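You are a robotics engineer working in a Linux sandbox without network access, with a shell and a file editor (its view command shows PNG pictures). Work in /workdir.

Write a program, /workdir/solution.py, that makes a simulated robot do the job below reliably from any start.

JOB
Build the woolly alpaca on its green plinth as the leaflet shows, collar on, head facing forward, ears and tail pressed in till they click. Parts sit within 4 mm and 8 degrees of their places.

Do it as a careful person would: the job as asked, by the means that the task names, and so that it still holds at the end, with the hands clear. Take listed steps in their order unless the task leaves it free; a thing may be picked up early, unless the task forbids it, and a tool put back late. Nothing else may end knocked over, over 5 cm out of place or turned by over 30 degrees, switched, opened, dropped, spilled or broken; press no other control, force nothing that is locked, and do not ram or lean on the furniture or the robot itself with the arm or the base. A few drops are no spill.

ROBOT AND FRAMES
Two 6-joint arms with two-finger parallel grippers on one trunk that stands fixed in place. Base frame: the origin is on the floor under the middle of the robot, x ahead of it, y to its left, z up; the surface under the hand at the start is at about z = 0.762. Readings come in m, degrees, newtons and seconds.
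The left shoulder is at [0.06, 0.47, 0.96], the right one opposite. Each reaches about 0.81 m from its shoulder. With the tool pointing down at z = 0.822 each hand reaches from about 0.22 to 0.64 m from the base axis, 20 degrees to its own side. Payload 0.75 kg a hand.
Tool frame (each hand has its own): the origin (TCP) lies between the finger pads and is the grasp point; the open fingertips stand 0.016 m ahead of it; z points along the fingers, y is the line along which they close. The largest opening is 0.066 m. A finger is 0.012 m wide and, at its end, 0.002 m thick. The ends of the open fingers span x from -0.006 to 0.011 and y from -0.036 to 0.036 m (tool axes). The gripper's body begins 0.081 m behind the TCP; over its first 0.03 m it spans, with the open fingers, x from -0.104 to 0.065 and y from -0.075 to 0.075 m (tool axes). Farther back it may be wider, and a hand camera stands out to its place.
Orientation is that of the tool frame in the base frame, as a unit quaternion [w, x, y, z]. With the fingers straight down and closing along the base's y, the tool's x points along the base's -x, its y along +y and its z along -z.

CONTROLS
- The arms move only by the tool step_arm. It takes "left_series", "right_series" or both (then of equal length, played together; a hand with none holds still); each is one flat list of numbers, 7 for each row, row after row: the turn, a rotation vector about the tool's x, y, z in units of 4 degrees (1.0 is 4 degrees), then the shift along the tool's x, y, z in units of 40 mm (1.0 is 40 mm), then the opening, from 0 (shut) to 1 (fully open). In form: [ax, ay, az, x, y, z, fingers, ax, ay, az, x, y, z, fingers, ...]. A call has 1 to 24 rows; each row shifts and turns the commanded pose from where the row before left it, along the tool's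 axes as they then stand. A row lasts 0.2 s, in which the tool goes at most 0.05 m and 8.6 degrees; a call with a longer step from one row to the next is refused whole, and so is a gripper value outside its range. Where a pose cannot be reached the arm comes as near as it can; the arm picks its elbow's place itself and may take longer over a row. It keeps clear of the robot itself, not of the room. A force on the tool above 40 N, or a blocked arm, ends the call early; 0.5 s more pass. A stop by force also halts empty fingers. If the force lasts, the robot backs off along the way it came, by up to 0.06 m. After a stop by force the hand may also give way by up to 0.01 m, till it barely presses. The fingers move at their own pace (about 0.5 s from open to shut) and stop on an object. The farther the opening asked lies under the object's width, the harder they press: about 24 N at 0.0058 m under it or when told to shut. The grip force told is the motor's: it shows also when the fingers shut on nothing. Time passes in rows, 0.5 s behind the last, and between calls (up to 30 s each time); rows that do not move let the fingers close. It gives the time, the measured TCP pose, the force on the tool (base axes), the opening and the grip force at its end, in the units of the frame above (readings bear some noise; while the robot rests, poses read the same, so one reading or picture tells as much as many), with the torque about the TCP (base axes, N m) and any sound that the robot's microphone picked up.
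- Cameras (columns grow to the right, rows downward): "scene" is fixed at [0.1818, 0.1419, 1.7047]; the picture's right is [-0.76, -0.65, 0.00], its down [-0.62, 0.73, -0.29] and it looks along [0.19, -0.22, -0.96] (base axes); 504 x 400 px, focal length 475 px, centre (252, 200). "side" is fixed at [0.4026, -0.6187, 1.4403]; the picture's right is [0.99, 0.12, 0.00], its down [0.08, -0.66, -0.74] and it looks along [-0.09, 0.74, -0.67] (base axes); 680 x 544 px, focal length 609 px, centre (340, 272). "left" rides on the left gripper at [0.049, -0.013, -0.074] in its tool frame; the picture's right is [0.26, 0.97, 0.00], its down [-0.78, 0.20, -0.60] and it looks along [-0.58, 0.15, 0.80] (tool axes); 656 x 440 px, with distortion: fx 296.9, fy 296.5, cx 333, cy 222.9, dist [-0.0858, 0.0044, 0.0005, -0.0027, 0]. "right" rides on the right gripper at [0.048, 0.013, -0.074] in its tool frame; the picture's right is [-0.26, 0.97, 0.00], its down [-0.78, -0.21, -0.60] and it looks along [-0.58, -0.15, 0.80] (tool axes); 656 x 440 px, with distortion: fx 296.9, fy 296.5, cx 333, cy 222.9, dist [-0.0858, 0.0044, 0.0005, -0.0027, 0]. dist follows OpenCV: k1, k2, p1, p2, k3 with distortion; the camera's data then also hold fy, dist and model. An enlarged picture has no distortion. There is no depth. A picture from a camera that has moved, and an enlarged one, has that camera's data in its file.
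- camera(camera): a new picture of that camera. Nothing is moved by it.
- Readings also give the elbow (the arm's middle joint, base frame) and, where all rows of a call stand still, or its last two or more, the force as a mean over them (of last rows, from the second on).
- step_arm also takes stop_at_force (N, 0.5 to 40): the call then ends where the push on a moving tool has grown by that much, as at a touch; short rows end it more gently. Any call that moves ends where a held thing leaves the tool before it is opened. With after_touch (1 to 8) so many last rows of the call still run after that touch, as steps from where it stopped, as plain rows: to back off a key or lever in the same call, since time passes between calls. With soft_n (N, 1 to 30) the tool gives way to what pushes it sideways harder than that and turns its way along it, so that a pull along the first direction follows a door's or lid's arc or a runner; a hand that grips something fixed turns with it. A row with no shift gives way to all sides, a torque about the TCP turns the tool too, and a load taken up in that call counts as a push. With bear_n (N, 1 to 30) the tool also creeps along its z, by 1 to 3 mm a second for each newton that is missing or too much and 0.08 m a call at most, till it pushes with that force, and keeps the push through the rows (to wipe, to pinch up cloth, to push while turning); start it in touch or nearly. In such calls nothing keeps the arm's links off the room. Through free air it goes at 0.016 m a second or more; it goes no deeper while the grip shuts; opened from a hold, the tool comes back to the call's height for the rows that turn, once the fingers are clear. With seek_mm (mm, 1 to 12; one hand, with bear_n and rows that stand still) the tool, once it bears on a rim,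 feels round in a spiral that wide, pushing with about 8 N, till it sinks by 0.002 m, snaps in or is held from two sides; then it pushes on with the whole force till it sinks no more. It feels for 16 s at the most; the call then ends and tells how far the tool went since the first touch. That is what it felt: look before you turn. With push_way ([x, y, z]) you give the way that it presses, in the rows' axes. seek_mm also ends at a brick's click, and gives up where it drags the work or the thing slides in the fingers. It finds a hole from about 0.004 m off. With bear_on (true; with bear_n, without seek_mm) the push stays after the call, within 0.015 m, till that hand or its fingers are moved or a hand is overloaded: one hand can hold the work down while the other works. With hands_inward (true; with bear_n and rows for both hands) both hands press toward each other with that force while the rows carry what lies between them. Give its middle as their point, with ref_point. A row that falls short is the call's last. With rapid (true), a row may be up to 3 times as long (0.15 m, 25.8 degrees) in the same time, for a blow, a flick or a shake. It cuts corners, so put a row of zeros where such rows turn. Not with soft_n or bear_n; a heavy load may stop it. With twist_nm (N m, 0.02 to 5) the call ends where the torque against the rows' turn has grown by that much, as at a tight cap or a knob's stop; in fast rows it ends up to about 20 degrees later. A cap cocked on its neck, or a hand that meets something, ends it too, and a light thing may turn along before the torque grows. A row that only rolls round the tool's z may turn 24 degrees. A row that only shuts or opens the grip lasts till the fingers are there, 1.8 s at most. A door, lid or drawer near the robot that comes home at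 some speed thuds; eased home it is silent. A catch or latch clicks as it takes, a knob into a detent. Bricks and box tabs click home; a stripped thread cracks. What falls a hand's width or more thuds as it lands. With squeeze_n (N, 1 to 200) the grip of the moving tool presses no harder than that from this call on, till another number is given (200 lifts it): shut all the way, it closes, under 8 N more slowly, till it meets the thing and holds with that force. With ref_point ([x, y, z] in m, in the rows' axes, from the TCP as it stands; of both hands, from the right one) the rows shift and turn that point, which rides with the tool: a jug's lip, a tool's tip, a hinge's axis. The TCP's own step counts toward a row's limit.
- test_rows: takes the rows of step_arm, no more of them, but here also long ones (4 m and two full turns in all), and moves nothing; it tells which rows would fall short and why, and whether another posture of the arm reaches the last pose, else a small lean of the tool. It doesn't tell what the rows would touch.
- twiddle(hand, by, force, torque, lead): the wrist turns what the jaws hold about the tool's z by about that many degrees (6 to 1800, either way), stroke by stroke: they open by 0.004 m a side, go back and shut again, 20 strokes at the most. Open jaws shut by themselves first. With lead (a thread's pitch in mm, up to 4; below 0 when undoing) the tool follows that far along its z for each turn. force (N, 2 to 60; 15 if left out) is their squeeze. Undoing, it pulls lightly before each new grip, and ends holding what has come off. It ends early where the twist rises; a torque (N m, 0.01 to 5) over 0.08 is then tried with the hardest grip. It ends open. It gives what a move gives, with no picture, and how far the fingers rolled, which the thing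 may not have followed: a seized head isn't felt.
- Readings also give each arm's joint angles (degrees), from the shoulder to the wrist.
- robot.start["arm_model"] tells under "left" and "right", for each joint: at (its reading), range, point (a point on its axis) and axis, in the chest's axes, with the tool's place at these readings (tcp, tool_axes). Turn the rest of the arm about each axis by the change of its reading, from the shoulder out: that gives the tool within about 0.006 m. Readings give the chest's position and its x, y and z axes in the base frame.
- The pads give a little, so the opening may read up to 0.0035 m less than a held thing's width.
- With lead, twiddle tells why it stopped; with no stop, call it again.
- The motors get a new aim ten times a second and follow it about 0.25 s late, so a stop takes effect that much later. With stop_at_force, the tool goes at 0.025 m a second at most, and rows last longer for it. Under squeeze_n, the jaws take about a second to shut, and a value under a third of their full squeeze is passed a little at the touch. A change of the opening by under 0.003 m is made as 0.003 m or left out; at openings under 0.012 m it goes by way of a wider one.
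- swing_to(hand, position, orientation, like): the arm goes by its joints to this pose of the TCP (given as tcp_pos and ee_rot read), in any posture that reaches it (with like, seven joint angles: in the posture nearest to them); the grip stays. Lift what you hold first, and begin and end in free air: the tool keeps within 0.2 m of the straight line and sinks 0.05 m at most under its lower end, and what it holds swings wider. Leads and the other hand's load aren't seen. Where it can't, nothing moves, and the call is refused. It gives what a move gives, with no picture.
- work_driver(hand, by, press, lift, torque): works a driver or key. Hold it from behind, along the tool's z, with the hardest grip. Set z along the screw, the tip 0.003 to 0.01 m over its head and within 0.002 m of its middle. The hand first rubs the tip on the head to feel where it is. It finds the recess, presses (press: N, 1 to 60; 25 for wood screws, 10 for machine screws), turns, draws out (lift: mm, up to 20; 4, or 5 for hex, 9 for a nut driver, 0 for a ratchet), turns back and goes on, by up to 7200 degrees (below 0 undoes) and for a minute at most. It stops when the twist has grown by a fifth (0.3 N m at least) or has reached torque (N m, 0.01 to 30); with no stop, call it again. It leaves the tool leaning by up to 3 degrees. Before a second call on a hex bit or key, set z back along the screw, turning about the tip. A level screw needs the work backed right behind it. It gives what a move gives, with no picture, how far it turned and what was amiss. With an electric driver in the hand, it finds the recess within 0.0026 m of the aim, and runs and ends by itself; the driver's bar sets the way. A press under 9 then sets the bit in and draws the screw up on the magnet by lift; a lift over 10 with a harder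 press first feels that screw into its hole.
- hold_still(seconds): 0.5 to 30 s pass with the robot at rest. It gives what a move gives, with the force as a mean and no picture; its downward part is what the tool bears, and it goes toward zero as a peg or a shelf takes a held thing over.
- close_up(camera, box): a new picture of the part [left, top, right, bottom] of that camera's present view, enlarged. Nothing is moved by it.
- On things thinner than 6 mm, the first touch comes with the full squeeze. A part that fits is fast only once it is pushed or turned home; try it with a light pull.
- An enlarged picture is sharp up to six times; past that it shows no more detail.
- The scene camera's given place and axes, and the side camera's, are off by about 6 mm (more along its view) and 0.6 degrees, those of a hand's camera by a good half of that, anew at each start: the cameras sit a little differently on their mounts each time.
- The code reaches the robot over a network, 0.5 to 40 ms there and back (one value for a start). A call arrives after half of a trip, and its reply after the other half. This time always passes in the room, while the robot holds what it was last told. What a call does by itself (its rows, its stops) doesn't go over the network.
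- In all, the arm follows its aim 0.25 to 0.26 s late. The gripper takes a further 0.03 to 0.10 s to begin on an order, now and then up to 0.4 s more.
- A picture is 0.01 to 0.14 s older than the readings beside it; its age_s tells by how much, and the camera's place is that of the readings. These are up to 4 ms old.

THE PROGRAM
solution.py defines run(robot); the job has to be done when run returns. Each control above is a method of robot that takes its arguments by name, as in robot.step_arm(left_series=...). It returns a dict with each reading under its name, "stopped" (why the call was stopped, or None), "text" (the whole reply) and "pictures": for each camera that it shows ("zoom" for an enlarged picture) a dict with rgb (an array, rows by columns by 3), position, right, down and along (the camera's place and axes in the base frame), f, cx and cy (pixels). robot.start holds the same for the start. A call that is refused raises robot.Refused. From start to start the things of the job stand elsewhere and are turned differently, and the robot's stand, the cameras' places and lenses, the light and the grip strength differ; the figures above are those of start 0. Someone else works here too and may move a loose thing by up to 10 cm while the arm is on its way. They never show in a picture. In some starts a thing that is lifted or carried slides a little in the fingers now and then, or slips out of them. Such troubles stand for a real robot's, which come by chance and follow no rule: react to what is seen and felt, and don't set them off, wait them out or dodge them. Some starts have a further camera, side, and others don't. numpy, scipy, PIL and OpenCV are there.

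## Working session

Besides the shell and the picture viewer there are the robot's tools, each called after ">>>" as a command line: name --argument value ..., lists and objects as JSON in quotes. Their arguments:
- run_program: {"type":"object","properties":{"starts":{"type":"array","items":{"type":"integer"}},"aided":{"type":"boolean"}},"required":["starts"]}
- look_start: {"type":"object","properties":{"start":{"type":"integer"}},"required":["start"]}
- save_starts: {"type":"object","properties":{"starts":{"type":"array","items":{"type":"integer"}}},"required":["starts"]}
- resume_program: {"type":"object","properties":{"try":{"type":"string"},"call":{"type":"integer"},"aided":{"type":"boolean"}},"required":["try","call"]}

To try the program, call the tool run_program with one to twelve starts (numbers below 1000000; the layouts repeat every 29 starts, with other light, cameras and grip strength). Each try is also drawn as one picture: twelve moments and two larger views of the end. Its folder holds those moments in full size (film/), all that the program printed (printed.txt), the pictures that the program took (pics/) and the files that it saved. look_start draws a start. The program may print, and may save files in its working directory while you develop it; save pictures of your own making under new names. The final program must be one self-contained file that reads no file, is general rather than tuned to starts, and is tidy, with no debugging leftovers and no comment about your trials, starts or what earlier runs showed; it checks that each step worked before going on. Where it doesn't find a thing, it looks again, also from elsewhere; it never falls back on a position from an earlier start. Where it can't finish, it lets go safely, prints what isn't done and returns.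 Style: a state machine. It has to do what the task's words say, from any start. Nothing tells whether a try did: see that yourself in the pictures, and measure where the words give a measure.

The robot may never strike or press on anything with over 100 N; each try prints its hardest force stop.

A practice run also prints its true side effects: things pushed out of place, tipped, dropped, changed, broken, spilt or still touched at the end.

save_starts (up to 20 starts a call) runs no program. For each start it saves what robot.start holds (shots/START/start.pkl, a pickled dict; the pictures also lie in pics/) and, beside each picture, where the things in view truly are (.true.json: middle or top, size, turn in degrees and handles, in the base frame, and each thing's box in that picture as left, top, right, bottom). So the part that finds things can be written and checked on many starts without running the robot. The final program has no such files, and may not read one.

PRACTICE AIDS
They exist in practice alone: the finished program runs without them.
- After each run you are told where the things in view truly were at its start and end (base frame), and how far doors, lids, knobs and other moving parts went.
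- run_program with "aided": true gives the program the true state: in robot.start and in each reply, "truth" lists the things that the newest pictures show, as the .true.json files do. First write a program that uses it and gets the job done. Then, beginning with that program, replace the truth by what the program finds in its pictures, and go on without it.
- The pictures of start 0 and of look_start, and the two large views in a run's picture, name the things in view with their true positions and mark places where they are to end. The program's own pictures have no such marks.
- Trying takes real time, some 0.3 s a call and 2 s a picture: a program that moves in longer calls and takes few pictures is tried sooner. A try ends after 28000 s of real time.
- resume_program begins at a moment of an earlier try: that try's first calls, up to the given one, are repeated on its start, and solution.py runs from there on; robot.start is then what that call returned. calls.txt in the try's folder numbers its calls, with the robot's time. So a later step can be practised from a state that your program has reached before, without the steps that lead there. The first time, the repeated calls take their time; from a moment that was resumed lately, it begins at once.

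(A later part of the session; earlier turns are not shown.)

```bash
cd /workdir; cat src/c_parts.py src/d_arm.py
```

```text
# ----------------------------------------------------------------------------------------------
# The kit. Each part's origin lies on the face that it sits on, z up, x toward the alpaca's nose.
# ----------------------------------------------------------------------------------------------

LEG_HOLES = [(x, y, 22.0) for x in (40.0, -40.0) for y in (13.0, -13.0)]
RACK_HOLES = [(x, y, 24.0) for x in (24.0, -24.0) for y in (27.0, -27.0)]
EAR_HOLES = [(-5.0, y, 32.0) for y in (9.5, -9.5)]
NECK_HOLE, TAIL_HOLE = (40.0, 0.0, 44.0), (-46.0, 0.0, 44.0)
LEG_LENGTH, NECK_LENGTH = 55.0, 56.0


def slab(half_x, half_y, radius, height):
    return Shape().solid([(z, half_x - 0.25, half_y - 0.25, radius) for z in (0.25, height - 0.25)], creases=(1,))


def plinth_shape():
    shape = slab(75, 42, 13.8, 22)
    for place in LEG_HOLES:
        shape.hole(*place, 4.1, 0.9)
    return shape.paint(GREEN, [(x, y, 22) for x in (-64, 0, 64) for y in (-32, 0, 32)])


def parts_rack_shape():
    shape = slab(45, 50, 4.2, 24)
    for place, half in zip(RACK_HOLES, (3.3, 2.9, 6.4, 2.9)):
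        shape.hole(*place, half, 1.1, square=half > 6)
    return shape


def leg_shape():
    return (Shape().solid([(-15, 2.4), (-13, 4), (0, 4)], unseen=(2,))
            .solid([(0, 7.25), (11, 7.25)], creases=(1,))
            .solid([(11, 6.85), (LEG_LENGTH, 6.85)], creases=(1,), unseen=(0,))
            .solid([(LEG_LENGTH, 4), (63.5, 4), (65.5, 2.4)], unseen=(0,))
            .paint(WOOD, circle(6.9, 25, 4) + circle(6.9, 45, 4)))


def body_shape():
    band = pose(rot_y(math.pi / 2), (0, 0, 22))
    return (Shape().solid([(z, 59.8, 21.7, 11) for z in (0.3, 43.8)], creases=(1,), unseen=(0,), tolerance=0.2)
            .solid([(z, 62, 23.9, 12.5) for z in (1.5, 40.5)], cue=HUE_EDGE, tolerance=0.7)
            .solid([(x, 24.2, 25.2, 4) for x in (-27.5, 17.5)], band, cue=HUE_EDGE, tolerance=0.7)
            .hole(*NECK_HOLE, 6.15, 0.9, square=True).hole(*TAIL_HOLE, 3.05, 0.9)
            .paint(WHITE, [(x, y, z) for x in (-20, 10) for y, z in ((0, 46.5), (25.5, 22), (-25.5, 22), (0, -2.5))])
            .paint(WOOD, [(x, y, z) for x in (-36, 26) for y in (-12, 12) for z in (0, 44)]))


def neck_shape():
    return (Shape().solid([(z, 5.8, 5.8, 0) for z in (-14, 0)], unseen=(1,), tolerance=0.15)
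            .solid([(0, 11), (NECK_LENGTH, 11)], creases=(1,))
            .solid([(3, 12.05), (54, 12.05)], cue=HUE_EDGE, tolerance=0.5)
            .solid([(z, 5.8, 5.8, 0) for z in (NECK_LENGTH, 68)], creases=(1,), tolerance=0.15)
            .paint(WHITE, circle(12.2, 28)).paint(WOOD, [(0, 0, 68.2), (0, 0, -14.2)]))


def head_shape():
    skull = [(z, 18 - d, 17 - d, 6.8 - d) for z, d in ((0, 0.6), (1.5, 0), (30.3, 0), (31.7, 0.5))]
    muzzle = [(z, 10.5 - d, 10 - d, 5.2 - d) for z, d in ((0, 2.5), (1, 1), (3.5, 0), (16, 0), (18.5, 1), (19.5, 2.5))]
    shape = Shape().solid(skull, creases=(3,), tolerance=0.3).solid(muzzle, pose(p=(26.5, 0, 0)), tolerance=0.4)
    for place in EAR_HOLES:
        shape.hole(*place, 2.55, 0.8)
    return shape.paint(WHITE, circle(6, 32, 2) + circle(12, 32, 2) + circle(12, 0, 4) + circle(18, 22, 4)[1:])


def ear_shape():
    return (Shape().solid([(-10, 1.7), (-9.2, 2.45), (0, 2.45)], unseen=(2,))
            .solid([(0, 4.5), (6, 5.95), (12, 6.2), (18, 5.5), (24, 4), (30, 1)], creases=(0,))
            .paint(WOOD, circle(6, 6, 5) + circle(5.6, 18, 5)))


def tail_shape():
    pompom = [(15.4 - 12.3 * math.cos(a), 12.3 * math.sin(a)) for a in np.linspace(0.15, math.pi - 0.15, 10)]
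    return (Shape().solid([(-12, 2.2), (-11.2, 2.95), (0, 2.95)], unseen=(2,))
            .solid([(0, 5.2), (5, 5.2)], creases=(0,), unseen=(1,))
            .solid(pompom, cue=HUE_EDGE, tolerance=0.9)
            .paint(WHITE, circle(12.4, 15.4) + circle(8.8, 24.2, 5) + circle(8.8, 6.6, 5)))


def collar_shape():
    shape = Shape().solid([(0, 17.2), (1.3, 18.4), (9.7, 18.4), (11, 17.2)], cue=HUE_EDGE, tolerance=0.3)
    rim = ring_points([(10.6, 12.8)], 8, None)[0]
    top = np.broadcast_to(UP, rim.shape)
    shape.add_edges(rim, np.roll(rim, -1, axis=0), top, top, True, ANY_EDGE, 0.4)
    shape.pieces = []
    for k in range(6):
        shape.block([(z, 2.2, 8, 0) for z in (0.5, 10.5)], pose(rot_z(k * math.pi / 3)) @ pose(p=(14.2, 0, 0)))
    return shape.paint(RED, circle(15, 11))


def leaflet_shape():
    """The leaning sheet; its origin is the middle of its front foot, x away from the reader."""
    shape = Shape()
    for low in np.arange(-210, 210, 105):
        shape.boxes((0, 0, 193, low, low + 105), (265, 149, 155, low, low + 105))
    rim = np.array([(34, 210, 60), (0, 210, 0), (0, -210, 0), (34, -210, 60)]) * MM
    face = np.broadcast_to(unit((-265, 0, 150)), (3, 3))
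    shape.add_edges(rim[:-1], rim[1:], face, face, True, ANY_EDGE, 0.8)
    along = np.linspace(-200, 200, 9)
    return shape.paint(WHITE, [(4, y, 8) for y in along]).paint(WOOD, [(-9, y, 0) for y in along])


SHAPES = {"plinth": plinth_shape(), "leg rack": slab(45, 50, 4.2, 24), "parts rack": parts_rack_shape(),
          "leg": leg_shape(), "body": body_shape(), "neck": neck_shape(), "head": head_shape(),
          "ear": ear_shape(), "tail": tail_shape(), "collar": collar_shape(), "leaflet": leaflet_shape()}

def hub(thing):
    """The point, in its own frame, that a thing is best told by and turned about."""
    return np.array(HANDLING[thing.name].grip) * MM if thing.name in HANDLING else np.zeros(3)


def resting(thing, roll, pitch, yaw, spot):
    """The thing's pose when it rests on the table with its hub over the spot."""
    R = rot_z(yaw) @ rot_y(pitch * DEG) @ rot_x(roll * DEG)
    return pose(R, (*(spot[:2] - (R @ hub(thing))[:2]), TABLE_Z - (thing.shape.corners @ R[2]).min()))


# How each thing can rest on the table, the usual way first: rolled about x and pitched about y by these degrees,
# and alike again after a turn of so many.
RESTS = {
    "leaflet": [(0, 0, 360)], "plinth": [(0, 0, 180)], "parts rack": [(0, 0, 360)], "leg rack": [(0, 0, 180)],
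    "body": [(0, 0, 360), (90, 0, 360), (-90, 0, 360), (180, 0, 360)],
    "head": [(0, 0, 360), (90, 0, 360), (-90, 0, 360), (180, 0, 360), (0, -90, 360)],
    "collar": [(0, 0, 1)], "neck": [(0, 0, 90), (0, 90, 360)], "leg": [(0, 90, 360)],
    "tail": [(0, 69, 360), (0, 105, 360), (0, 20, 360)], "ear": [(0, 90, 360), (0, 70, 360), (0, 110, 360)],
}

# How each part is handled (millimetres and degrees).
#   grip, width: where the fingers take it, and how wide it is there; spins: from how many sides they can;
#   depth: how far the fingertips reach past the grip; tilt: the best angle of the fingers to its axis;
#   turns: in how many ways it fits its seat; travel: how far it slides into its seat;
#   mouth: how far above its seat it has to be lined up; entry: the point that leads.
Handling = namedtuple("Handling", "grip width spins depth tilt turns travel mouth entry")
HANDLING = {
    "leg": Handling((0, 0, 40), 13.7, 24, 11, 45, 24, 15, 15, (0, 0, -15)),
    "body": Handling((0, 0, 31), 50.5, 2, 10, 15, 1, 10.5, 10.5, (0, 0, 0)),
    "tail": Handling((0, 0, 15), 24.6, 24, 9, 55, 24, 12, 12, (0, 0, -12)),
    "neck": Handling((0, 0, 36), 24.1, 24, 11, 45, 4, 14, 14, (0, 0, -14)),
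    "collar": Handling((0, 0, 6), 38.0, 24, 6, 25, 24, 68, 60, (0, 0, 0)),
    "head": Handling((2, 0, 19), 34.0, 2, 9, 25, 1, 12, 12, (0, 0, 0)),
    "ear": Handling((0, 0, 13), 12.4, 24, 6, 65, 24, 10, 10, (0, 0, -10)),
}

# Further ways to pinch a part, good enough to move it: the middle, the width and the line of closing.
OTHER_PINCHES = {
    "ear": [((0, 0, 10), 40.0, UP)],
    "tail": [((0, 0, 15), 24.6, rot_z(a * DEG) @ rot_y(b * DEG) @ UP) for a in range(0, 360, 30) for b in (45, 60, 75)],
    "head": [((9.5, 0, 11), 55.0, (1, 0, 0)), ((0, 0, 16), 32.0, UP)],
    "body": [((-5, 0, 22), 48.5, UP)],
}


# ----------------------------------------------------------------------------------------------
# The arms
# ----------------------------------------------------------------------------------------------

UPPER_ARM, FOREARM, WRIST_TO_TCP = np.array([0.05955, 0.0, 0.3]), 0.3, 0.1997
LOWEST = np.radians([-175, -104, 2, -175, -105, -175])
HIGHEST = np.radians([175, 70, 178, 175, 126, 175])
DOWN = np.diag([-1.0, 1.0, -1.0])
FULL_OPENING = 0.066
FINGERTIP = np.array([3.5, 0.0, 16.0]) * MM

STIFFNESS = np.array([60.0, 330.0, 220.0, 80.0, 100.0, 12.0])
UNMODELLED = spread(0.5, 0.13)


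def finger_shapes(side):
    slices = [(16, -1.5, 8.7, 0, 1.6), (-30, -21.5, 17, 3.7, 24.5), (-47, -29, 28, 5, 27.5), (-69, -22, 16, 6, 26)]
    slices = [(z, x0, x1, side * y0, side * y1) for z, x0, x1, y0, y1 in slices]
    return Shape().boxes(*slices[:2]), Shape().boxes(*slices[1:])


def palm_shape(side):
    blocks = [(-94, -69, -22, 16, -76, 76), (-200, -90, -36, 24, -30, 30), (-140, -92, -120, -66, -23, 23),
              (-140, -116, -66, -36, -20, 20), (-100, -78, 16, 62, 13 * side - 13, 13 * side + 13)]
    shape = Shape()
    for low, high, *span in blocks:
        shape.boxes((low, *span), (high, *span))
    return shape


FINGER_SHAPES = {side: finger_shapes(side) for side in (1, -1)}
FOREARM_SHAPE = Shape().boxes((-25, -25, 25, -38, 38), (150, -25, 25, -38, 38)).boxes(
    (150, -36, 36, -40, 40), (322, -36, 36, -40, 40))
UPPER_ARM_SHAPE = Shape().boxes((0, -25, 25, -50, 50), (310, -25, 70, -45, 45))


class Linkage(Frame):
    """From an arm's shoulder to its TCP. Its unknowns are the errors of the six joint readings."""

    def __init__(self, side, shoulder):
        super().__init__("linkage", parent=shoulder)
        self.side, self.reading, self.errors = side, np.zeros(6), np.zeros(6)

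    def links(self, angles):
        """The upper arm's, forearm's and TCP's poses from the shoulder, and the joints' axes."""
        a, b, c, d, e, f = angles
        upper = rot_z(self.side * a) @ rot_y(b)
        fore = upper @ rot_y(c)
        rolled = fore @ rot_z(self.side * d)
        tool = rolled @ rot_y(e) @ rot_z(self.side * f)
        elbow = upper @ UPPER_ARM
        tcp = elbow + FOREARM * fore[:, 2] + WRIST_TO_TCP * tool[:, 2]
        axes = self.side * UP, upper[:, 1], upper[:, 1], self.side * fore[:, 2], rolled[:, 1], self.side * tool[:, 2]
        return pose(upper), pose(rolled, elbow), pose(tool, tcp), np.array(axes)

    def tcp(self, angles):
        return self.links(angles)[2]

    def jacobian(self, angles):
        """The TCP's twist for each joint, in the shoulder's axes."""
        _, fore, tool, axes = self.links(angles)
        pivots = np.array([(0, 0, 0), (0, 0, 0), fore[:3, 3]] + [tool[:3, 3] - WRIST_TO_TCP * tool[:3, 2]] * 3)
        return np.vstack([np.cross(axes, tool[:3, 3] - pivots).T, axes.T])

    def solutions(self, T):
        """The joint angles, elbow up, that put the TCP at T from the shoulder."""
        wrist = T[:3, 3] - WRIST_TO_TCP * T[:3, 2]
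        upper, kink = norm(UPPER_ARM), math.atan2(UPPER_ARM[0], UPPER_ARM[2])
        cosine = (wrist @ wrist - upper ** 2 - FOREARM ** 2) / (2 * upper * FOREARM)
        if abs(cosine) > 1:
            return []
        bend, waist = math.acos(cosine), heading(wrist)
        lean = (math.atan2(math.hypot(wrist[0], wrist[1]), wrist[2]) - kink
                - math.atan2(FOREARM * math.sin(bend), upper + FOREARM * cosine))
        M = (rot_z(waist) @ rot_y(lean + bend + kink)).T @ T[:3, :3]
        pitch = math.atan2(math.hypot(M[0, 2], M[1, 2]), M[2, 2])
        return [np.array([self.side * waist, lean, bend + kink, self.side * math.atan2(k * M[1, 2], k * M[0, 2]),
                          k * pitch, self.side * math.atan2(k * M[2, 1], -k * M[2, 0])]) for k in (1, -1)]

    def state(self):
        return self.errors

    def displace(self, state, change):
        self.errors = state + change
        self.local = self.tcp(self.reading + self.errors)

    def change_from(self, state):
        return self.errors - state

    def lever(self, point):
        return super().lever(point) @ self.jacobian(self.reading + self.errors)


class Drive:
    """How the joints trail their commands: they sag under the arm's weight, and turn only once the command has
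    crossed a slack that friction leaves. What the commands are truly off by is learnt from every free move."""

    def __init__(self, linkage):
        self.linkage, self.trim = linkage, np.zeros(12)
        self.covariance = np.diag(np.radians([0] * 6 + [0.06] * 6 + [0.03, 0.1, 0.06, 0.03, 0.04, 0.03]) ** 2)
        self.command = None

    def lose_track(self, angles):
        self.command = angles - self.lag(angles)[0]
        self.covariance[:6] = self.covariance[:, :6] = 0
        self.covariance[:6, :6] = spread(5, 0.8, self.linkage.tcp(angles)[:3, 3])

    def lag(self, angles):
        """The joints' sag, and half their slack."""
        _, fore, tool, axes = self.linkage.links(angles)
        elbow, wrist = fore[:3, 3], tool[:3, 3] - WRIST_TO_TCP * tool[:3, 2]
        hand = wrist + 0.1 * tool[:3, 2]
        levers = elbow + wrist + hand, wrist + hand - 2 * elbow, hand - wrist, hand - wrist
        loads = np.array([0, *(cross(UP, lever) @ axis for lever, axis in zip(levers, axes[1:])), 0])
        sag = loads * (0, 0.89, 0.68, 4.6, 2.6, 0)
        slack = 0.117, max(0.315 + 0.45 * loads[1], 0.4), 0.39, 0.106, 0.175, 0.1
        return np.radians(sag) + self.trim[:6], np.maximum(np.radians(slack) + self.trim[6:], 0.03 * DEG)

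    def lead(self, angles, ways):
        """The command under which joints that turn these ways (1, -1, or 0 for still) read these angles."""
        sag, slack = self.lag(angles)
        return angles - sag + ways * slack

    def scatter(self, angles):
        """The covariance of what each move adds to the joints' aim by chance."""
        back = np.linalg.pinv(self.linkage.jacobian(angles), 0.01)
        return back @ spread(0.6, 0.13) @ back.T + np.diag(np.radians([0.05, 0.08, 0.1, 0.05, 0.05, 0.05]) ** 2)

    def best_step(self, angles, lever, wanted):
        """The joints' step that brings lever @ step nearest to what is wanted; joints left still add no scatter."""
        scatter, best = 0.6 * self.scatter(angles), (math.inf, None)
        for free in map(np.array, itertools.product((0, 1), repeat=6)):
            used = lever * free
            step = np.linalg.solve(used.T @ used + 1e-3 * np.eye(6), used.T @ wanted)
            cost = norm(used @ step - wanted) ** 2 + np.trace(used @ scatter @ used.T)
            best = min(best, (cost, step), key=lambda pair: pair[0])
        return best[1]

    def learn(self, angles, ways, travel):
        """Takes in where a free move, travel radians long, has ended, with the joints last turning these ways."""
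        self.covariance[6:12, 6:12] += np.eye(6) * (0.01 * DEG) ** 2 * (1 + min(travel / DEG, 60))
        sag, slack = self.lag(angles)
        behind = self.command + sag - angles
        ways = np.where((ways == 0) & (np.abs(behind) > slack), np.sign(behind), ways)
        offset = np.eye(6)
        offset[:3, 3:] = -skew(self.linkage.tcp(angles)[:3, 3])
        offset = np.linalg.pinv(self.linkage.jacobian(angles), 0.01) @ offset
        turned = ways != 0
        H, surprise = np.hstack([offset, np.eye(6), -np.diag(ways)])[turned], (ways * slack - behind)[turned]
        S = H @ self.covariance @ H.T + self.scatter(angles)[np.ix_(turned, turned)]
        S += np.diag(np.maximum(surprise ** 2 - 5 * np.diag(S), 0))
        gain = self.covariance @ H.T @ np.linalg.inv(S)
        self.covariance -= gain @ S @ gain.T
        self.command, self.trim = self.command + offset @ gain[:6] @ surprise, self.trim + gain[6:] @ surprise


class Halted(Exception):
    """A move was cut short, or there is no way to make it."""


def camera_pose(picture):
    left, _, right = np.linalg.svd(np.array([picture["right"], picture["down"], picture["along"]]).T)
    return pose(left @ right, picture["position"])


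class Arm:
    """One arm: where it truly is, what it was told, and how to get it somewhere despite its friction."""

    def __init__(self, robot, hand, belief):
        self.robot, self.hand, self.belief = robot, hand, belief
        side = 1 if hand == "right" else -1
        self.origin = np.array([0.06, -0.47 * side, 0.96])
        self.shoulder = Frame("shoulder", pose(p=self.origin))
        self.linkage = Linkage(side, self.shoulder)
        self.tool = Frame("tool", parent=self.linkage, shape=palm_shape(side))
        self.fingers = [Frame("finger", parent=self.tool, shape=s) for k in (1, -1) for s in FINGER_SHAPES[k]]
        self.upper = Frame("upper arm", parent=self.shoulder, shape=UPPER_ARM_SHAPE)
        self.fore = Frame("forearm", parent=self.shoulder, shape=FOREARM_SHAPE)
        self.limbs = [self.tool, self.upper, self.fore] + self.fingers
        belief.restart(self.shoulder, spread(2.5, (0.35, 0.35, 0.05)))
        belief.restart(self.linkage, np.diag(np.radians([1.2, 0.7, 0.7, 2.2, 1.4, 1.8]) ** 2))
        belief.restart(self.tool, UNMODELLED)
        self.width = self.opening = FULL_OPENING
        self.force, self.held, self.clicks = np.zeros(3), None, 0
        self.read(robot.start)
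        self.drive = Drive(self.linkage)
        self.drive.lose_track(self.angles)
        self.lens = {k: v for k, v in robot.start["pictures"][hand].items() if k != "rgb"}
        self.size = robot.start["pictures"][hand]["rgb"].shape[1::-1]
        self.mount = inverse(self.told_pose(self.angles)) @ camera_pose(self.lens)
        self.camera = Frame(hand, self.mount, self.tool)
        along = np.concatenate([self.mount[:3, 2] * 5 * MM, np.zeros(3)])
        belief.restart(self.camera, spread(2.5, 0.4) + np.outer(along, along))

    @property
    def angles(self):
        return self.linkage.reading

    def told_pose(self, angles):
        return shifted(self.linkage.tcp(angles), self.origin)

    def pose_at(self, angles):
        """Where the tool truly is when the joints read these angles."""
        return self.shoulder.local @ self.linkage.tcp(angles + self.linkage.errors) @ self.tool.local

    def postures(self, T):
        """The readings, within the joints' ranges, that put the tool truly at T."""
        local = inverse(self.shoulder.local) @ T @ inverse(self.tool.local)
        found = [q - self.linkage.errors for q in self.linkage.solutions(local)]
        return [q for q in found if (q > LOWEST + 2.5 * DEG).all() and (q < HIGHEST - 2.5 * DEG).all()]

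    def posture_near(self, T, angles):
        """The readings for T that continue from the angles, or None."""
        found = [q for q in self.postures(T) if np.abs(q - angles).max() < 70 * DEG]
        return min(found, key=lambda q: norm(q - angles), default=None)

    def refine(self, angles, twist):
        """Rounded angles, made to agree with a finer reading of the TCP's position or pose."""
        jacobian = self.linkage.jacobian(angles)[:len(twist)]
        noise = np.diag(np.array([0.05 * MM] * 3 + [0.02 * DEG] * 3)[:len(twist)] / (0.05 * DEG)) ** 2
        return angles + jacobian.T @ np.linalg.solve(jacobian @ jacobian.T + noise, twist)

    def take_angles(self, angles):
        keep = math.exp(-norm(angles - self.angles) / (50 * DEG))
        self.belief.fade(self.tool, keep, (1.005 - keep ** 2) * UNMODELLED)
        self.tool.local = nudged(np.eye(4), keep * twist_between(np.eye(4), self.tool.local))
        self.set_angles(angles)

    def set_angles(self, angles):
        self.linkage.reading = angles
        self.linkage.displace(self.linkage.errors, 0)
        self.upper.local, self.fore.local = self.linkage.links(angles + self.linkage.errors)[:2]

    def read(self, reply):
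        angles = np.radians(np.delete(reply[self.hand + "_joint angles"], 2))
        self.take_angles(self.refine(angles, np.array(reply[self.hand + "_tcp_pos"]) - self.told_pose(angles)[:3, 3]))
        self.width, self.force = reply[self.hand + "_gripper_width"], np.array(reply[self.hand + "_ft_force"])
        self.clicks += "click" in str(reply.get("heard"))
        for finger, side in zip(self.fingers, (1, 1, -1, -1)):
            finger.local = pose(p=(0, side * self.width / 2, 0))

    def read_picture(self, picture):
        told = camera_pose(picture) @ inverse(self.mount)
        self.take_angles(self.refine(self.angles, twist_between(self.told_pose(self.angles), told)))

    def send(self, commands):
        """Plays the joint commands, each in as few rows as it can take."""
        rows, reached = [], []
        for start, end in zip([self.drive.command] + commands, commands):
            twist = twist_between(self.linkage.tcp(start), self.linkage.tcp(end))
            steps = np.linspace(start, end, 2 + int(max(norm(twist[:3]) / 0.047, norm(twist[3:]) / (8.1 * DEG))))
            poses = [self.linkage.tcp(q) for q in steps]
            rows += [[*(rot_log(A[:3, :3].T @ B[:3, :3]) / (4 * DEG)), *(apply(inverse(A), B[:3, 3]) / 0.04),
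                      self.opening / FULL_OPENING] for A, B in zip(poses, poses[1:])]
            reached += list(steps[1:])
        for k in range(0, len(rows), 24):
            reply = self.robot.step_arm(**{self.hand + "_series": [float(v) for row in rows[k:k + 24] for v in row]})
            self.drive.command = reached[k:k + 24][-1]
            self.read(reply)
            if reply["stopped"]:
                self.drive.lose_track(self.angles)
                raise Halted(reply["stopped"])

    def pace(self, corners, speed):
        """Readings along the corners, speed metres apart at the most, easing off toward the end."""
        dense = np.vstack([np.linspace(a, b, 2 + int(np.abs(b - a).max() / (4 * DEG)))[:-1]
                           for a, b in zip(corners, corners[1:])] + [corners[-1]])
        poses = [self.linkage.tcp(q) for q in dense]
        twists = np.array([twist_between(A, B) for A, B in zip(poses, poses[1:])])
        effort = np.max([np.linalg.norm(twists[:, :3], axis=1) / speed,
                         np.linalg.norm(twists[:, 3:], axis=1) / (7.6 * DEG),
                         np.abs(np.diff(dense, axis=0)).max(1) / (10 * DEG)], axis=0)
        marks = np.concatenate([[0], np.cumsum(effort + 1e-9)])
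        steps = [0.0, 0.5] + [1.0] * max(math.ceil(marks[-1] - 1.4), 0) + [0.6, 0.3]
        when = np.cumsum(steps) * marks[-1] / sum(steps)
        return np.array([np.interp(when, marks, column) for column in dense.T]).T

    def follow(self, path, speed=0.044):
        """Goes through free air along the path of readings."""
        points = self.pace([self.angles] + path, speed)
        steps = np.diff(points, axis=0)
        ways = np.sign(steps) * (np.abs(steps) > 0.01 * DEG)
        self.send([self.drive.lead(points[0], 0.7 * ways[0])] + list(map(self.drive.lead, points[1:], ways)))
        steady = (ways[-1] == ways[-2]) & (np.abs(points[-1] - points[-3]) > 0.4 * DEG)
        self.drive.learn(self.angles, ways[-1] * steady, norm(points[-1] - points[0]))

    def line(self, shift, speed=0.03):
        """Carries the tool straight by the shift, as far as the arm reaches."""
        path, T = [self.angles], self.tool.world
        for share in np.linspace(0, 1, 2 + int(norm(shift) / 0.02))[1:]:
            angles = self.posture_near(shifted(T, share * shift), path[-1])
            if angles is None:
                break
            path.append(angles)
        self.follow(path, speed)

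    def grip(self, opening):
        self.opening = min(opening, FULL_OPENING)
        self.send([self.drive.command])

    def miss(self, goal, point):
        """The twist about the point (tool frame) that would take the tool to the goal."""
        return np.concatenate([apply(goal, point) - apply(self.tool.world, point),
                               twist_between(self.tool.world, goal)[3:]])

    def nudge(self, goal, point, push=None):
        """One short move of the point (tool frame) toward its place. Where it may touch something,
        push tells with how many newtons it is to press down besides."""
        before, miss = self.angles, self.miss(goal, point)
        jacobian = self.linkage.lever(apply(self.tool.world, point))
        weights = 1 / np.array([0.5 * MM, 0.5 * MM, 0.8 * MM, 0.6 * DEG, 0.6 * DEG, 0.8 * DEG])
        step = self.drive.best_step(before, weights[:, None] * jacobian, weights * miss)
        if norm(step) > 3 * DEG:
            target = self.posture_near(goal, before)
            if target is None:
                raise Halted("out of reach")
            step = target - before
        self.send([self.drive.lead(before + step, np.sign(step)) - (push or 0) * jacobian[2] / STIFFNESS])
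        if push is None:
            moved = self.angles - before
            self.drive.learn(self.angles, np.sign(moved) * (np.abs(moved) > 0.1 * DEG), norm(moved))

    def settle(self, goal, point, tolerance, stride=0.012, tries=8, push=None):
        """Brings the point (tool frame) to its place, sinking by at most stride a move; tells if it got there."""
        for _ in range(tries + int(max(-self.miss(goal, point)[2], 0) / stride)):
            miss = self.miss(goal, point)
            if norm(miss[:2]) < tolerance and abs(miss[2]) < 1.5 * tolerance and norm(miss[3:]) < 1.2 * DEG:
                return True
            sink = stride if norm(miss[:2]) < max(4 * tolerance, 3 * MM) else 0
            self.nudge(shifted(goal, max(-miss[2] - sink, 0) * UP), point, push)
        return norm(self.miss(goal, point)[:3]) < 2.5 * tolerance

    def rise(self, height, stride):
        """Draws the fingertips straight up in short moves, out of what they may touch."""
        start = self.tool.world
        for _ in range(3 + int(height / stride)):
            risen = -self.miss(start, FINGERTIP)[2]
            if risen > height - MM:
                break
            self.nudge(shifted(start, min(risen + stride, height) * UP), FINGERTIP, 0)
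```

```bash
cd /workdir; cat src/e_plan.py src/f_search.py
```

```text
# ----------------------------------------------------------------------------------------------
# Planning: grasps, ways through the air, and places to watch from
# ----------------------------------------------------------------------------------------------

STAND = Frame("stand", shape=Shape().boxes((700, 90, 188, -620, 620), (838, 90, 188, -620, 620)))
ROOM = 0.03
TIP_CORNERS = np.array([(x, y, 16.0) for x in (-1.5, 8.7) for y in (-1, 1)]) * MM
TILTS = np.arange(-105, 106, 7.5) * DEG

Hold = namedtuple("Hold", "pose grip width")
Grasp = namedtuple("Grasp", "arm hold opening angles hover")
Setting = namedtuple("Setting", "seat turn opening angles hover")
Seat = namedtuple("Seat", "name base local")
TABLE = Frame("table")


@lru_cache(maxsize=64)
def hand_points(palm, opening):
    """Points on a hand (tool frame), and the room that each wants around it."""
    parts = [(palm.cloud(15), 7 * MM)]
    for side, (tip, root) in FINGER_SHAPES.items():
        offset = np.array([0, side * opening / 2, 0])
        parts += [(tip.cloud(4.5) + offset, 0.0), (root.cloud(10) + offset, 2.5 * MM)]
    return np.vstack([p for p, _ in parts]), np.concatenate([np.full(len(p), room) for p, room in parts])


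def clearance(arm, angles, opening, solids, load=None, tips=True):
    """The room left around the arm at these readings; load is points of a held part in the tool frame."""
    points, wanted = hand_points(arm.tool.shape, round(opening, 3))
    if load is not None:
        points, wanted = np.vstack([points, load]), np.concatenate([wanted, np.zeros(len(load))])
    _, fore, tool, _ = arm.linkage.links(angles + arm.linkage.errors)
    forearm = apply(arm.shoulder.local @ fore, FOREARM_SHAPE.cloud(35))
    points = np.vstack([apply(arm.shoulder.local @ tool @ arm.tool.local, points), forearm])
    wanted = np.concatenate([wanted, np.full(len(forearm), 10 * MM)])
    height = points[:, 2] - TABLE_Z - wanted
    if not tips:
        height = height[wanted > 0]
    return min((solids.distances(points, ROOM + 10 * MM) - wanted).min(), height.min(), ROOM)


def posture_cost(angles):
    """Grows toward the stretched arm, the straight wrist and the far-rolled forearm."""
    _, _, elbow, roll, pitch, spin = np.abs(angles) / DEG
    if elbow < 23 or pitch < 9 or spin > 168:
        return math.inf
    return (max(50 - elbow, 0) / 20) ** 2 + (max(28 - pitch, 0) / 13) ** 2 + (roll / 75) ** 2 + 0.3 * (spin / 180) ** 2


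def best_posture(arm, T):
    return min(((posture_cost(q), q) for q in arm.postures(T)), key=lambda pair: pair[0], default=(math.inf, None))


def crowding(room):
    return math.inf if room < 0.6 * MM else 3 * max(1 - room / (7 * MM), 0) ** 2


def way_up(arm, T, angles, opening, solids, least, load=None):
    """The least room on the way straight up from T, and the readings where the hand is well clear."""
    room, hover = ROOM, None
    for rise in np.arange(0, least + 0.065, 0.011):
        angles = arm.posture_near(shifted(T, rise * UP), angles)
        if angles is None or angles[2] < 17 * DEG:
            break
        here = clearance(arm, angles, opening, solids, load if rise >= least else None, tips=rise > 0)
        room = min(room, here)
        if room < 0.6 * MM:
            break
        if rise >= least:
            hover = angles
            if here > 14 * MM:
                break
    return (room, hover) if hover is not None else (0.0, None)


def seat_pose(seat, turn=0.0):
    return seat.base.world @ seat.local @ pose(rot_z(turn))


def lowest_tip(T, width):
    """How high above the table the lower of the fingertips is, opened around something that wide."""
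    return apply(T, TIP_CORNERS * (1, (width / 2 + 5), 1))[:, 2].min() - TABLE_Z


def make_hold(place, R, grip, width, depth):
    """The hold, with the tool turned by R, of a part that is at the place; None if the table is in its way."""
    grip, downward = np.array(grip) * MM, -(place[:3, :3] @ R)[2, 2]
    spare = lowest_tip(place @ pose(R, grip - R @ FINGERTIP), width) - 1.5 * MM
    depth = min(depth * MM, spare / max(downward, 0.05))
    if depth < 2 * MM or downward < -0.1:
        return None
    return Hold(pose(R, grip - R @ (FINGERTIP - (0.12 * depth, 0, depth))), grip, width)


def tilt_cost(handling, tilt):
    return ((abs(tilt) / DEG - handling.tilt) / 30) ** 2 + min(max(-tilt / (20 * DEG), 0), 1.5)


def usual_holds(part):
    """The holds in which a part is set into the alpaca: cost, a key for those that are alike there, and hold."""
    handling, upward = HANDLING[part.name], part.world[2, :3]
    spins = [(k * 2 * math.pi / handling.spins, 0.0) for k in range(handling.spins)]
    if handling.spins > 4 and abs(upward[2]) < 0.8:
        spins = [(heading(upward) + side + lean * DEG, (lean / 12) ** 2)
                 for side in (0, math.pi) for lean in (0, 10, -10, 20, -20, 30, -30)]
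    for (spin, lean_cost), tilt in itertools.product(spins, TILTS):
        hold = make_hold(part.world, rot_z(spin) @ rot_y(-tilt) @ DOWN, handling.grip, handling.width, handling.depth)
        if hold:
            yield tilt_cost(handling, tilt) + lean_cost, (tilt, spin * (handling.turns <= 4)), hold


def moving_holds(part):
    """The holds in which a part can be moved about on the table, likewise."""
    R = part.world[:3, :3]
    found = [(0.3 * cost + max(1 + (R @ hold.pose[:3, 2])[2], 0), hold) for cost, _, hold in usual_holds(part)]
    for (grip, width, line), side in itertools.product(OTHER_PINCHES.get(part.name, ()), (1, -1)):
        closing = side * np.array(line, float)
        down = unit((R[2] @ closing) * closing - R[2])
        if abs(R[2] @ closing) < 0.3:
            for tilt in np.arange(-50, 51, 10) * DEG:
                turned = np.c_[cross(closing, down), closing, down] @ rot_y(tilt)
                found.append((2.5 + tilt ** 2, make_hold(part.world, turned, grip, width, HANDLING[part.name].depth)))
    return [(cost, key, hold) for key, (cost, hold) in enumerate(found) if hold]


class Planner:
    """Weighs the ways to take one part and set it into a seat, among things that stand still."""

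    def __init__(self, part, things, arms):
        self.part, self.handling, self.arms = part, HANDLING[part.name], arms
        others = [t for t in things if t is not part] + [STAND]
        self.around, self.all, self.grasps = Solids(others), Solids(others + [part]), {}

    def try_grasp(self, arm, hold, angles):
        best, T = (math.inf, None), self.part.world @ hold.pose
        for gap in (11, 7, 4.5, 2.5):
            opening, floor = min((hold.width + 2 * gap) * MM, FULL_OPENING), crowding(gap * MM) + 0.02 * (11 - gap)
            if floor >= best[0]:
                break
            room, hover = way_up(arm, T, angles, opening, self.all, 0.03)
            if max(crowding(room), floor) < best[0]:
                best = max(crowding(room), floor), Grasp(arm, hold, opening, angles, hover)
        return best

    def try_setting(self, arm, hold, seat, turn, angles):
        best, T = (math.inf, None), seat_pose(seat, turn) @ hold.pose
        load = apply(inverse(hold.pose), self.part.shape.cloud(6))
        least = 0.02 if seat.base is TABLE else (self.handling.travel + 8) * MM
        for gap in (5, 2.5):
            opening = min((hold.width + 2 * gap) * MM, FULL_OPENING)
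            room, hover = way_up(arm, T, angles, opening, self.around, least, load)
            cost = crowding(room) + 0.15 * (5 - gap)
            if cost < best[0]:
                best = cost, Setting(seat, turn, opening, angles, hover)
            if room > 5 * MM:
                break
        return best

    def turns(self, arm, hold, seats):
        """The reachable ways to have the part in a seat, with their postures' costs."""
        found = []
        for seat, turn in itertools.product(seats, np.arange(self.handling.turns) * 2 * math.pi / self.handling.turns):
            T = seat_pose(seat, turn) @ hold.pose
            cost, angles = best_posture(arm, T)
            if cost < 8 and lowest_tip(T, hold.width) > 0:
                found.append((cost, seat, turn, angles))
        return sorted(found, key=lambda option: option[0])

    def setting(self, arm, hold, seats, limit=math.inf):
        """The cost and the best setting of the part held so."""
        best = limit, None
        for cost, seat, turn, angles in self.turns(arm, hold, seats):
            if cost >= best[0]:
                break
            extra, setting = self.try_setting(arm, hold, seat, turn, angles)
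            if cost + extra < best[0]:
                best = cost + extra, setting
        return best

    def reachable(self, holds):
        """The holds that an arm reaches, cheapest first."""
        found = []
        for (wish, key, hold), arm in itertools.product(holds, self.arms):
            cost, angles = best_posture(arm, self.part.world @ hold.pose)
            if cost < 8:
                found.append((0.6 * cost + wish, arm, key, hold, angles))
        return sorted(found, key=lambda option: option[0])

    def plan(self, holds, seats, limit):
        """The cost, grasp and setting of the best way; the last two are None if none is under the limit."""
        best, least = (limit, None, None), {}
        for cost, arm, key, hold, angles in holds:
            if cost + least.get((arm, key), 0) >= best[0]:
                continue
            if (arm, id(hold)) not in self.grasps:
                self.grasps[arm, id(hold)] = self.try_grasp(arm, hold, angles)
            extra, grasp = self.grasps[arm, id(hold)]
            if cost + extra + least.get((arm, key), 0) < best[0]:
                least[arm, key], setting = self.setting(arm, hold, seats, best[0] - cost - extra)
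                if setting:
                    best = cost + extra + least[arm, key], grasp, setting
        return best

    def direct(self, seats, limit=12.0):
        self.grasps = {}
        return self.plan(self.reachable(usual_holds(self.part)), seats, limit)

    def suitable(self, seats):
        """The holds that suit a seat wherever the part lies now: cost, arm and hold."""
        found, handling = [], self.handling
        for arm, tilt in itertools.product(self.arms, TILTS[::2]):
            for spin in (0, math.pi):
                hold = make_hold(pose(p=2 * UP), rot_z(spin) @ rot_y(-tilt) @ DOWN, *handling[:2], handling.depth)
                if hold and (spin == 0 or handling.turns == 1):
                    cost = tilt_cost(handling, tilt)
                    cost += self.setting(arm, hold, seats, 8 - cost)[0]
                if hold and cost < 7.99:
                    found.append((cost, arm, hold))
        return found

    def put_down(self, arm, hold, spots):
        """A setting on the table for the part as it is held, in its usual rest if that can be."""
        for roll, pitch, _ in RESTS[self.part.name]:
            seats = [Seat("table", TABLE, resting(self.part, roll, pitch, yaw * DEG, spot))
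                     for _, spot in spots for yaw in range(0, 360, 30)]
            for k in range(0, len(seats), 12):
                setting = self.setting(arm, hold, seats[k:k + 12], 8)[1]
                if setting:
                    return setting
        return None

    def detour(self, seats, spots):
        """The best way to set the part down at one of the spots, so that it can go on to a seat from there."""
        suitable, stops = self.suitable(seats), []
        for (spot_cost, spot), yaw in itertools.product(spots, np.arange(0, 360, 15) * DEG):
            place = resting(self.part, *RESTS[self.part.name][0][:2], yaw, spot)
            onward = [cost + 0.6 * best_posture(arm, place @ hold.pose)[0] for cost, arm, hold in suitable
                      if (place @ hold.pose)[2, 2] < -0.65]
            stops.append((spot_cost + min(onward, default=math.inf if seats else 0), Seat("table", TABLE, place)))
        self.grasps = {}
        holds, best = self.reachable(moving_holds(self.part)), (16.0, None, None)
        for onward, seat in sorted(stops, key=lambda pair: pair[0])[:60]:
            if 1.5 * onward < best[0] - 0.7:
                cost, grasp, setting = self.plan(holds, [seat], best[0] - 0.7 - 1.5 * onward)
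                best = (cost + 1.5 * onward, grasp, setting) if grasp else best
        return best


def way_room(arm, path, solids, load):
    """By how much the path has more room than it should: 2 cm, or less where it nears a tight end."""
    dense = np.vstack([np.linspace(a, b, 2 + int(np.abs((b - a) * (1, 1, 1, 0.4, 0.5, 0.25)).max() / (2.5 * DEG)))
                       for a, b in zip(path, path[1:])])
    places = np.array([arm.pose_at(q)[:3, 3] for q in dense])
    gone = np.concatenate([[0], np.cumsum(np.linalg.norm(np.diff(places, axis=0), axis=1))])
    first, last = (clearance(arm, q, arm.width, solids, load) for q in (path[0], path[-1]))
    wanted = np.minimum(np.minimum(first + 0.12 * gone, last + 0.12 * (gone[-1] - gone)) - 2.5 * MM, 0.02)
    worst = ROOM
    for angles, need in zip(dense, wanted):
        worst = min(worst, clearance(arm, angles, arm.width, solids, load) - need)
        if worst < -0.025:
            break
    return worst


def find_way(arm, goal, solids, load=None):
    """A path of readings to the goal, over things if need be, and its spare room."""
    start, middle = arm.angles, (arm.angles + goal) / 2
    paths = [[goal]]
    for shoulder, elbow, waist in ((-5, 2, 0), (-11, 7, 0), (-18, 15, 0), (-16, 4, 0), (-28, 26, 0), (-28, 12, 0),
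                                   (-30, 30, -15), (-42, 38, -8), (-50, 36, -20)):
        lift = np.radians([waist, shoulder, elbow, 0, 0, 0])
        vias = ([middle], [0.8 * start + 0.2 * goal], [0.2 * start + 0.8 * goal], [start, goal])
        paths += [[np.clip(q + lift, LOWEST + 0.1, HIGHEST - 0.1) for q in via] + [goal] for via in vias]
    best = None, -math.inf
    for path in paths:
        room = way_room(arm, [start] + path, solids, load)
        if room > best[1]:
            best = path, room
        if room >= 0:
            break
    return best


def viewing_pose(arm, target, bearing, elevation, distance, roll=0.0):
    """The tool's pose that has the target in the clear part of its camera's picture, seen along the bearing."""
    sight = rot_z(bearing) @ rot_y(elevation) @ np.array([1.0, 0, 0])
    frame = rot_z(bearing) @ rot_y(elevation - math.pi / 2) @ DOWN @ rot_z(roll)
    mount = arm.camera.local
    R = frame @ rot_between(mount[:3, :3] @ unit((0, -0.36, 1)), UP)
    return pose(R, target - distance * sight - R @ mount[:3, 3])


# ----------------------------------------------------------------------------------------------
# Searching pictures for things
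# ----------------------------------------------------------------------------------------------

AREA = np.array([(0.17, -0.34), (0.72, 0.38)])
CELL = 0.15
SMALL, FLAT = ("ear", "tail"), ("plinth", "leg rack", "parts rack", "collar")


def rest_doubt(thing, shift):
    """The uncertainty of a thing that has been seen at rest, to about shift millimetres."""
    pivot = thing.local[:3, :3] @ hub(thing)
    if thing.name in SMALL:
        return spread((shift, shift, 1.2), 9, pivot)
    if thing.local[2, 2] > 0.99:
        return spread((shift, shift, 0.15), (0.1, 0.1, 15 if thing.name == "neck" else 4), pivot)
    roll = np.concatenate([np.zeros(3), thing.local[:3, 2]]) * 25 * DEG * (thing.name == "neck")
    return spread((shift, shift, 0.8), (1.5, 1.5, 5), pivot) + np.outer(roll, roll)


def lift_clear(thing, solids, eye):
    """Draws a part toward the eye till its bulk lies on the solids, not in them; gives that twist."""
    largest = max(piece.radius for piece in thing.shape.pieces)
    bulk = apply(thing.world, [piece.centre + 0.7 * (corner - piece.centre) for piece in thing.shape.pieces
                               if piece.radius > 0.9 * largest for corner in piece.facets[::4, 0]])
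    rises = np.outer(np.arange(0, 0.04, 0.002), unit(eye - bulk.mean(0)))
    rise = rises[np.argmax([solids.distances(bulk + rise, MM).min() > 0 for rise in rises])]
    thing.local = shifted(thing.local, rise)
    return np.concatenate([rise, np.zeros(3)])


def silhouette(shot, things, margin):
    """At half size, where the things are in the shot, with a margin of pixels."""
    mask = np.zeros(shot.tint_maps.shape[1:], np.uint8)
    for thing in things:
        for piece in thing.shape.pieces:
            pixels, depth = shot.project(apply(thing.world, piece.facets.reshape(-1, 3)))
            if (depth > 0.01).all():
                cv2.fillConvexPoly(mask, cv2.convexHull(np.clip(pixels / 2, -9999, 9999).astype(np.int32)), 1)
    return cv2.dilate(mask, np.ones((2 * margin + 1,) * 2)) > 0


def outline_in(shot, thing, solids, *sampling):
    """The direction bins and the pixels of the thing's edges in the shot."""
    T, samples = thing.world, edge_samples(shot, thing, solids, *sampling)
    pixels, _, normals = shot.normals(apply(T, samples.points), samples.tangents @ T[:3, :3].T)
    return direction_bins(normals), pixels


class Search:
    """Slides the outline of a thing, with all that it carries, over what other things leave free of a shot."""

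    def __init__(self, shot, family, others):
        self.shot, self.family, self.thing = shot, family, family[0]
        flat = [t for t in others if t.name in FLAT and self.thing.name in HANDLING]
        free = ~silhouette(shot, [t for t in others if t not in flat], 1)
        self.edges, self.tints = shot.edge_maps * free, shot.tint_maps * free
        for thing in flat:
            for k, (x, y) in zip(*outline_in(shot, thing, Solids(others), 3, 900, 8)):
                self.edges[[k - 1, k, k - 7], int(y / 2) - 2:int(y / 2) + 3, int(x / 2) - 2:int(x / 2) + 3] = 0
        self.half = int(CELL * shot.focal / 4) + 2
        self.radius = np.linalg.norm(self.thing.shape.corners - hub(self.thing), axis=1).max()

    def merits(self, half, solids, most, margin):
        """How well edges and tints suit the thing for each shift by up to half (at half size)."""
        span = (-half, -half), (half, half)
        outlines = [outline_in(self.shot, thing, solids, 5, most if thing is self.thing else most // 6, margin)
                    for thing in self.family]
        merit = slide(self.edges, *(np.concatenate(v) for v in zip(*outlines)), *span)
        points = np.vstack([apply(t.world, t.shape.swatches) for t in self.family])
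        seen = self.shot.shows(points, margin) & ~solids.hide(points, self.shot.camera.world[:3, 3])
        if not seen.any():
            return merit, np.ones_like(merit)
        tints = np.concatenate([t.shape.tints for t in self.family])[seen]
        return merit, np.clip(2.5 * slide(self.tints, tints, self.shot.project(points[seen])[0], *span) - 0.4, 0.03, 1)

    def spots(self):
        """Places on the table, one for each cell of the shot that has edges and tints to offer."""
        step = 4 * self.half - 8
        for x in np.arange(step / 2, self.shot.size[0] + step / 2, step):
            for y in np.arange(step / 2, self.shot.size[1] + step / 2, step):
                spot = self.shot.on_level((x, y), TABLE_Z)[0]
                reach = self.half + int(0.3 * self.radius * self.shot.focal / norm(spot - self.shot.camera.world[:3, 3]))
                rows, columns = (slice(max(int(v / 2) - reach, 0), int(v / 2) + reach) for v in (y, x))
                if ((spot[:2] > AREA[0] - 0.07).all() and (spot[:2] < AREA[1] + 0.07).all()
                        and np.count_nonzero(self.edges[:, rows, columns] > 90) > 25
                        and all(np.count_nonzero(self.tints[k, rows, columns]) > 25
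                                for k in set(self.thing.shape.tints))):
                    yield spot

    def best_shift(self, guess):
        """The merit and the pose of the best place near the guess."""
        self.thing.local, shot = guess, self.shot
        edges, tints = self.merits(self.half, Solids(self.family), 60, -math.inf)
        _, merit, _, where = cv2.minMaxLoc(edges * tints)
        centre = apply(guess, hub(self.thing))
        moved = shot.on_level(shot.project(centre)[0] + 2 * (np.array(where) - self.half), centre[2])[0]
        return merit, shifted(guess, moved - centre)

    def guesses(self, rests, count, spots=None):
        """The most promising poses that differ from each other, and whether each is an unusual rest."""
        found = []
        for spot in self.spots() if spots is None else spots:
            for k, (roll, pitch, period) in enumerate(rests):
                low, high = (-40, 40) if self.thing.name == "leaflet" else (0, period)
                for yaw in np.arange(low * DEG, high * DEG, 7 * MM / self.radius):
                    merit, T = self.best_shift(resting(self.thing, roll, pitch, yaw, spot))
                    found.append((merit * (0.9 if k else 1), T, k > 0))
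        corners, kept = self.thing.shape.cloud(20), []
        for _, T, unusual in sorted(found, key=lambda option: -option[0]):
            if len(kept) < count and all(np.abs(apply(T - K, corners)).max() > 7 * MM for K, _ in kept):
                kept.append((T, unusual))
        return kept


def find_clutter(shot, known):
    """Blocks over the large pale patches on the table that the known things don't account for."""
    pale = (shot.tint_maps[WHITE] > 0) & ~silhouette(shot, known, 12)
    pale = cv2.morphologyEx(pale.astype(np.uint8), cv2.MORPH_OPEN, np.ones((9, 9)))
    beside_wood = cv2.blur(shot.tint_maps[WOOD], (25, 25)) > 40
    blocks = []
    for contour in cv2.findContours(pale, cv2.RETR_EXTERNAL, cv2.CHAIN_APPROX_NONE)[0]:
        rim = shot.on_level(2 * cv2.approxPolyDP(cv2.convexHull(contour), 3, True), TABLE_Z + 0.045)
        if (len(rim) > 2 and cv2.contourArea(np.float32(rim[:, :2])) > 0.004
                and beside_wood[contour[:, 0, 1], contour[:, 0, 0]].mean() > 0.15):
            shape = Shape()
            shape.pieces.append(convex_piece(np.vstack([rim + 0.012 * UP, rim - 0.045 * UP])))
            blocks.append(Frame("clutter", shape=shape))
    return blocks
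```

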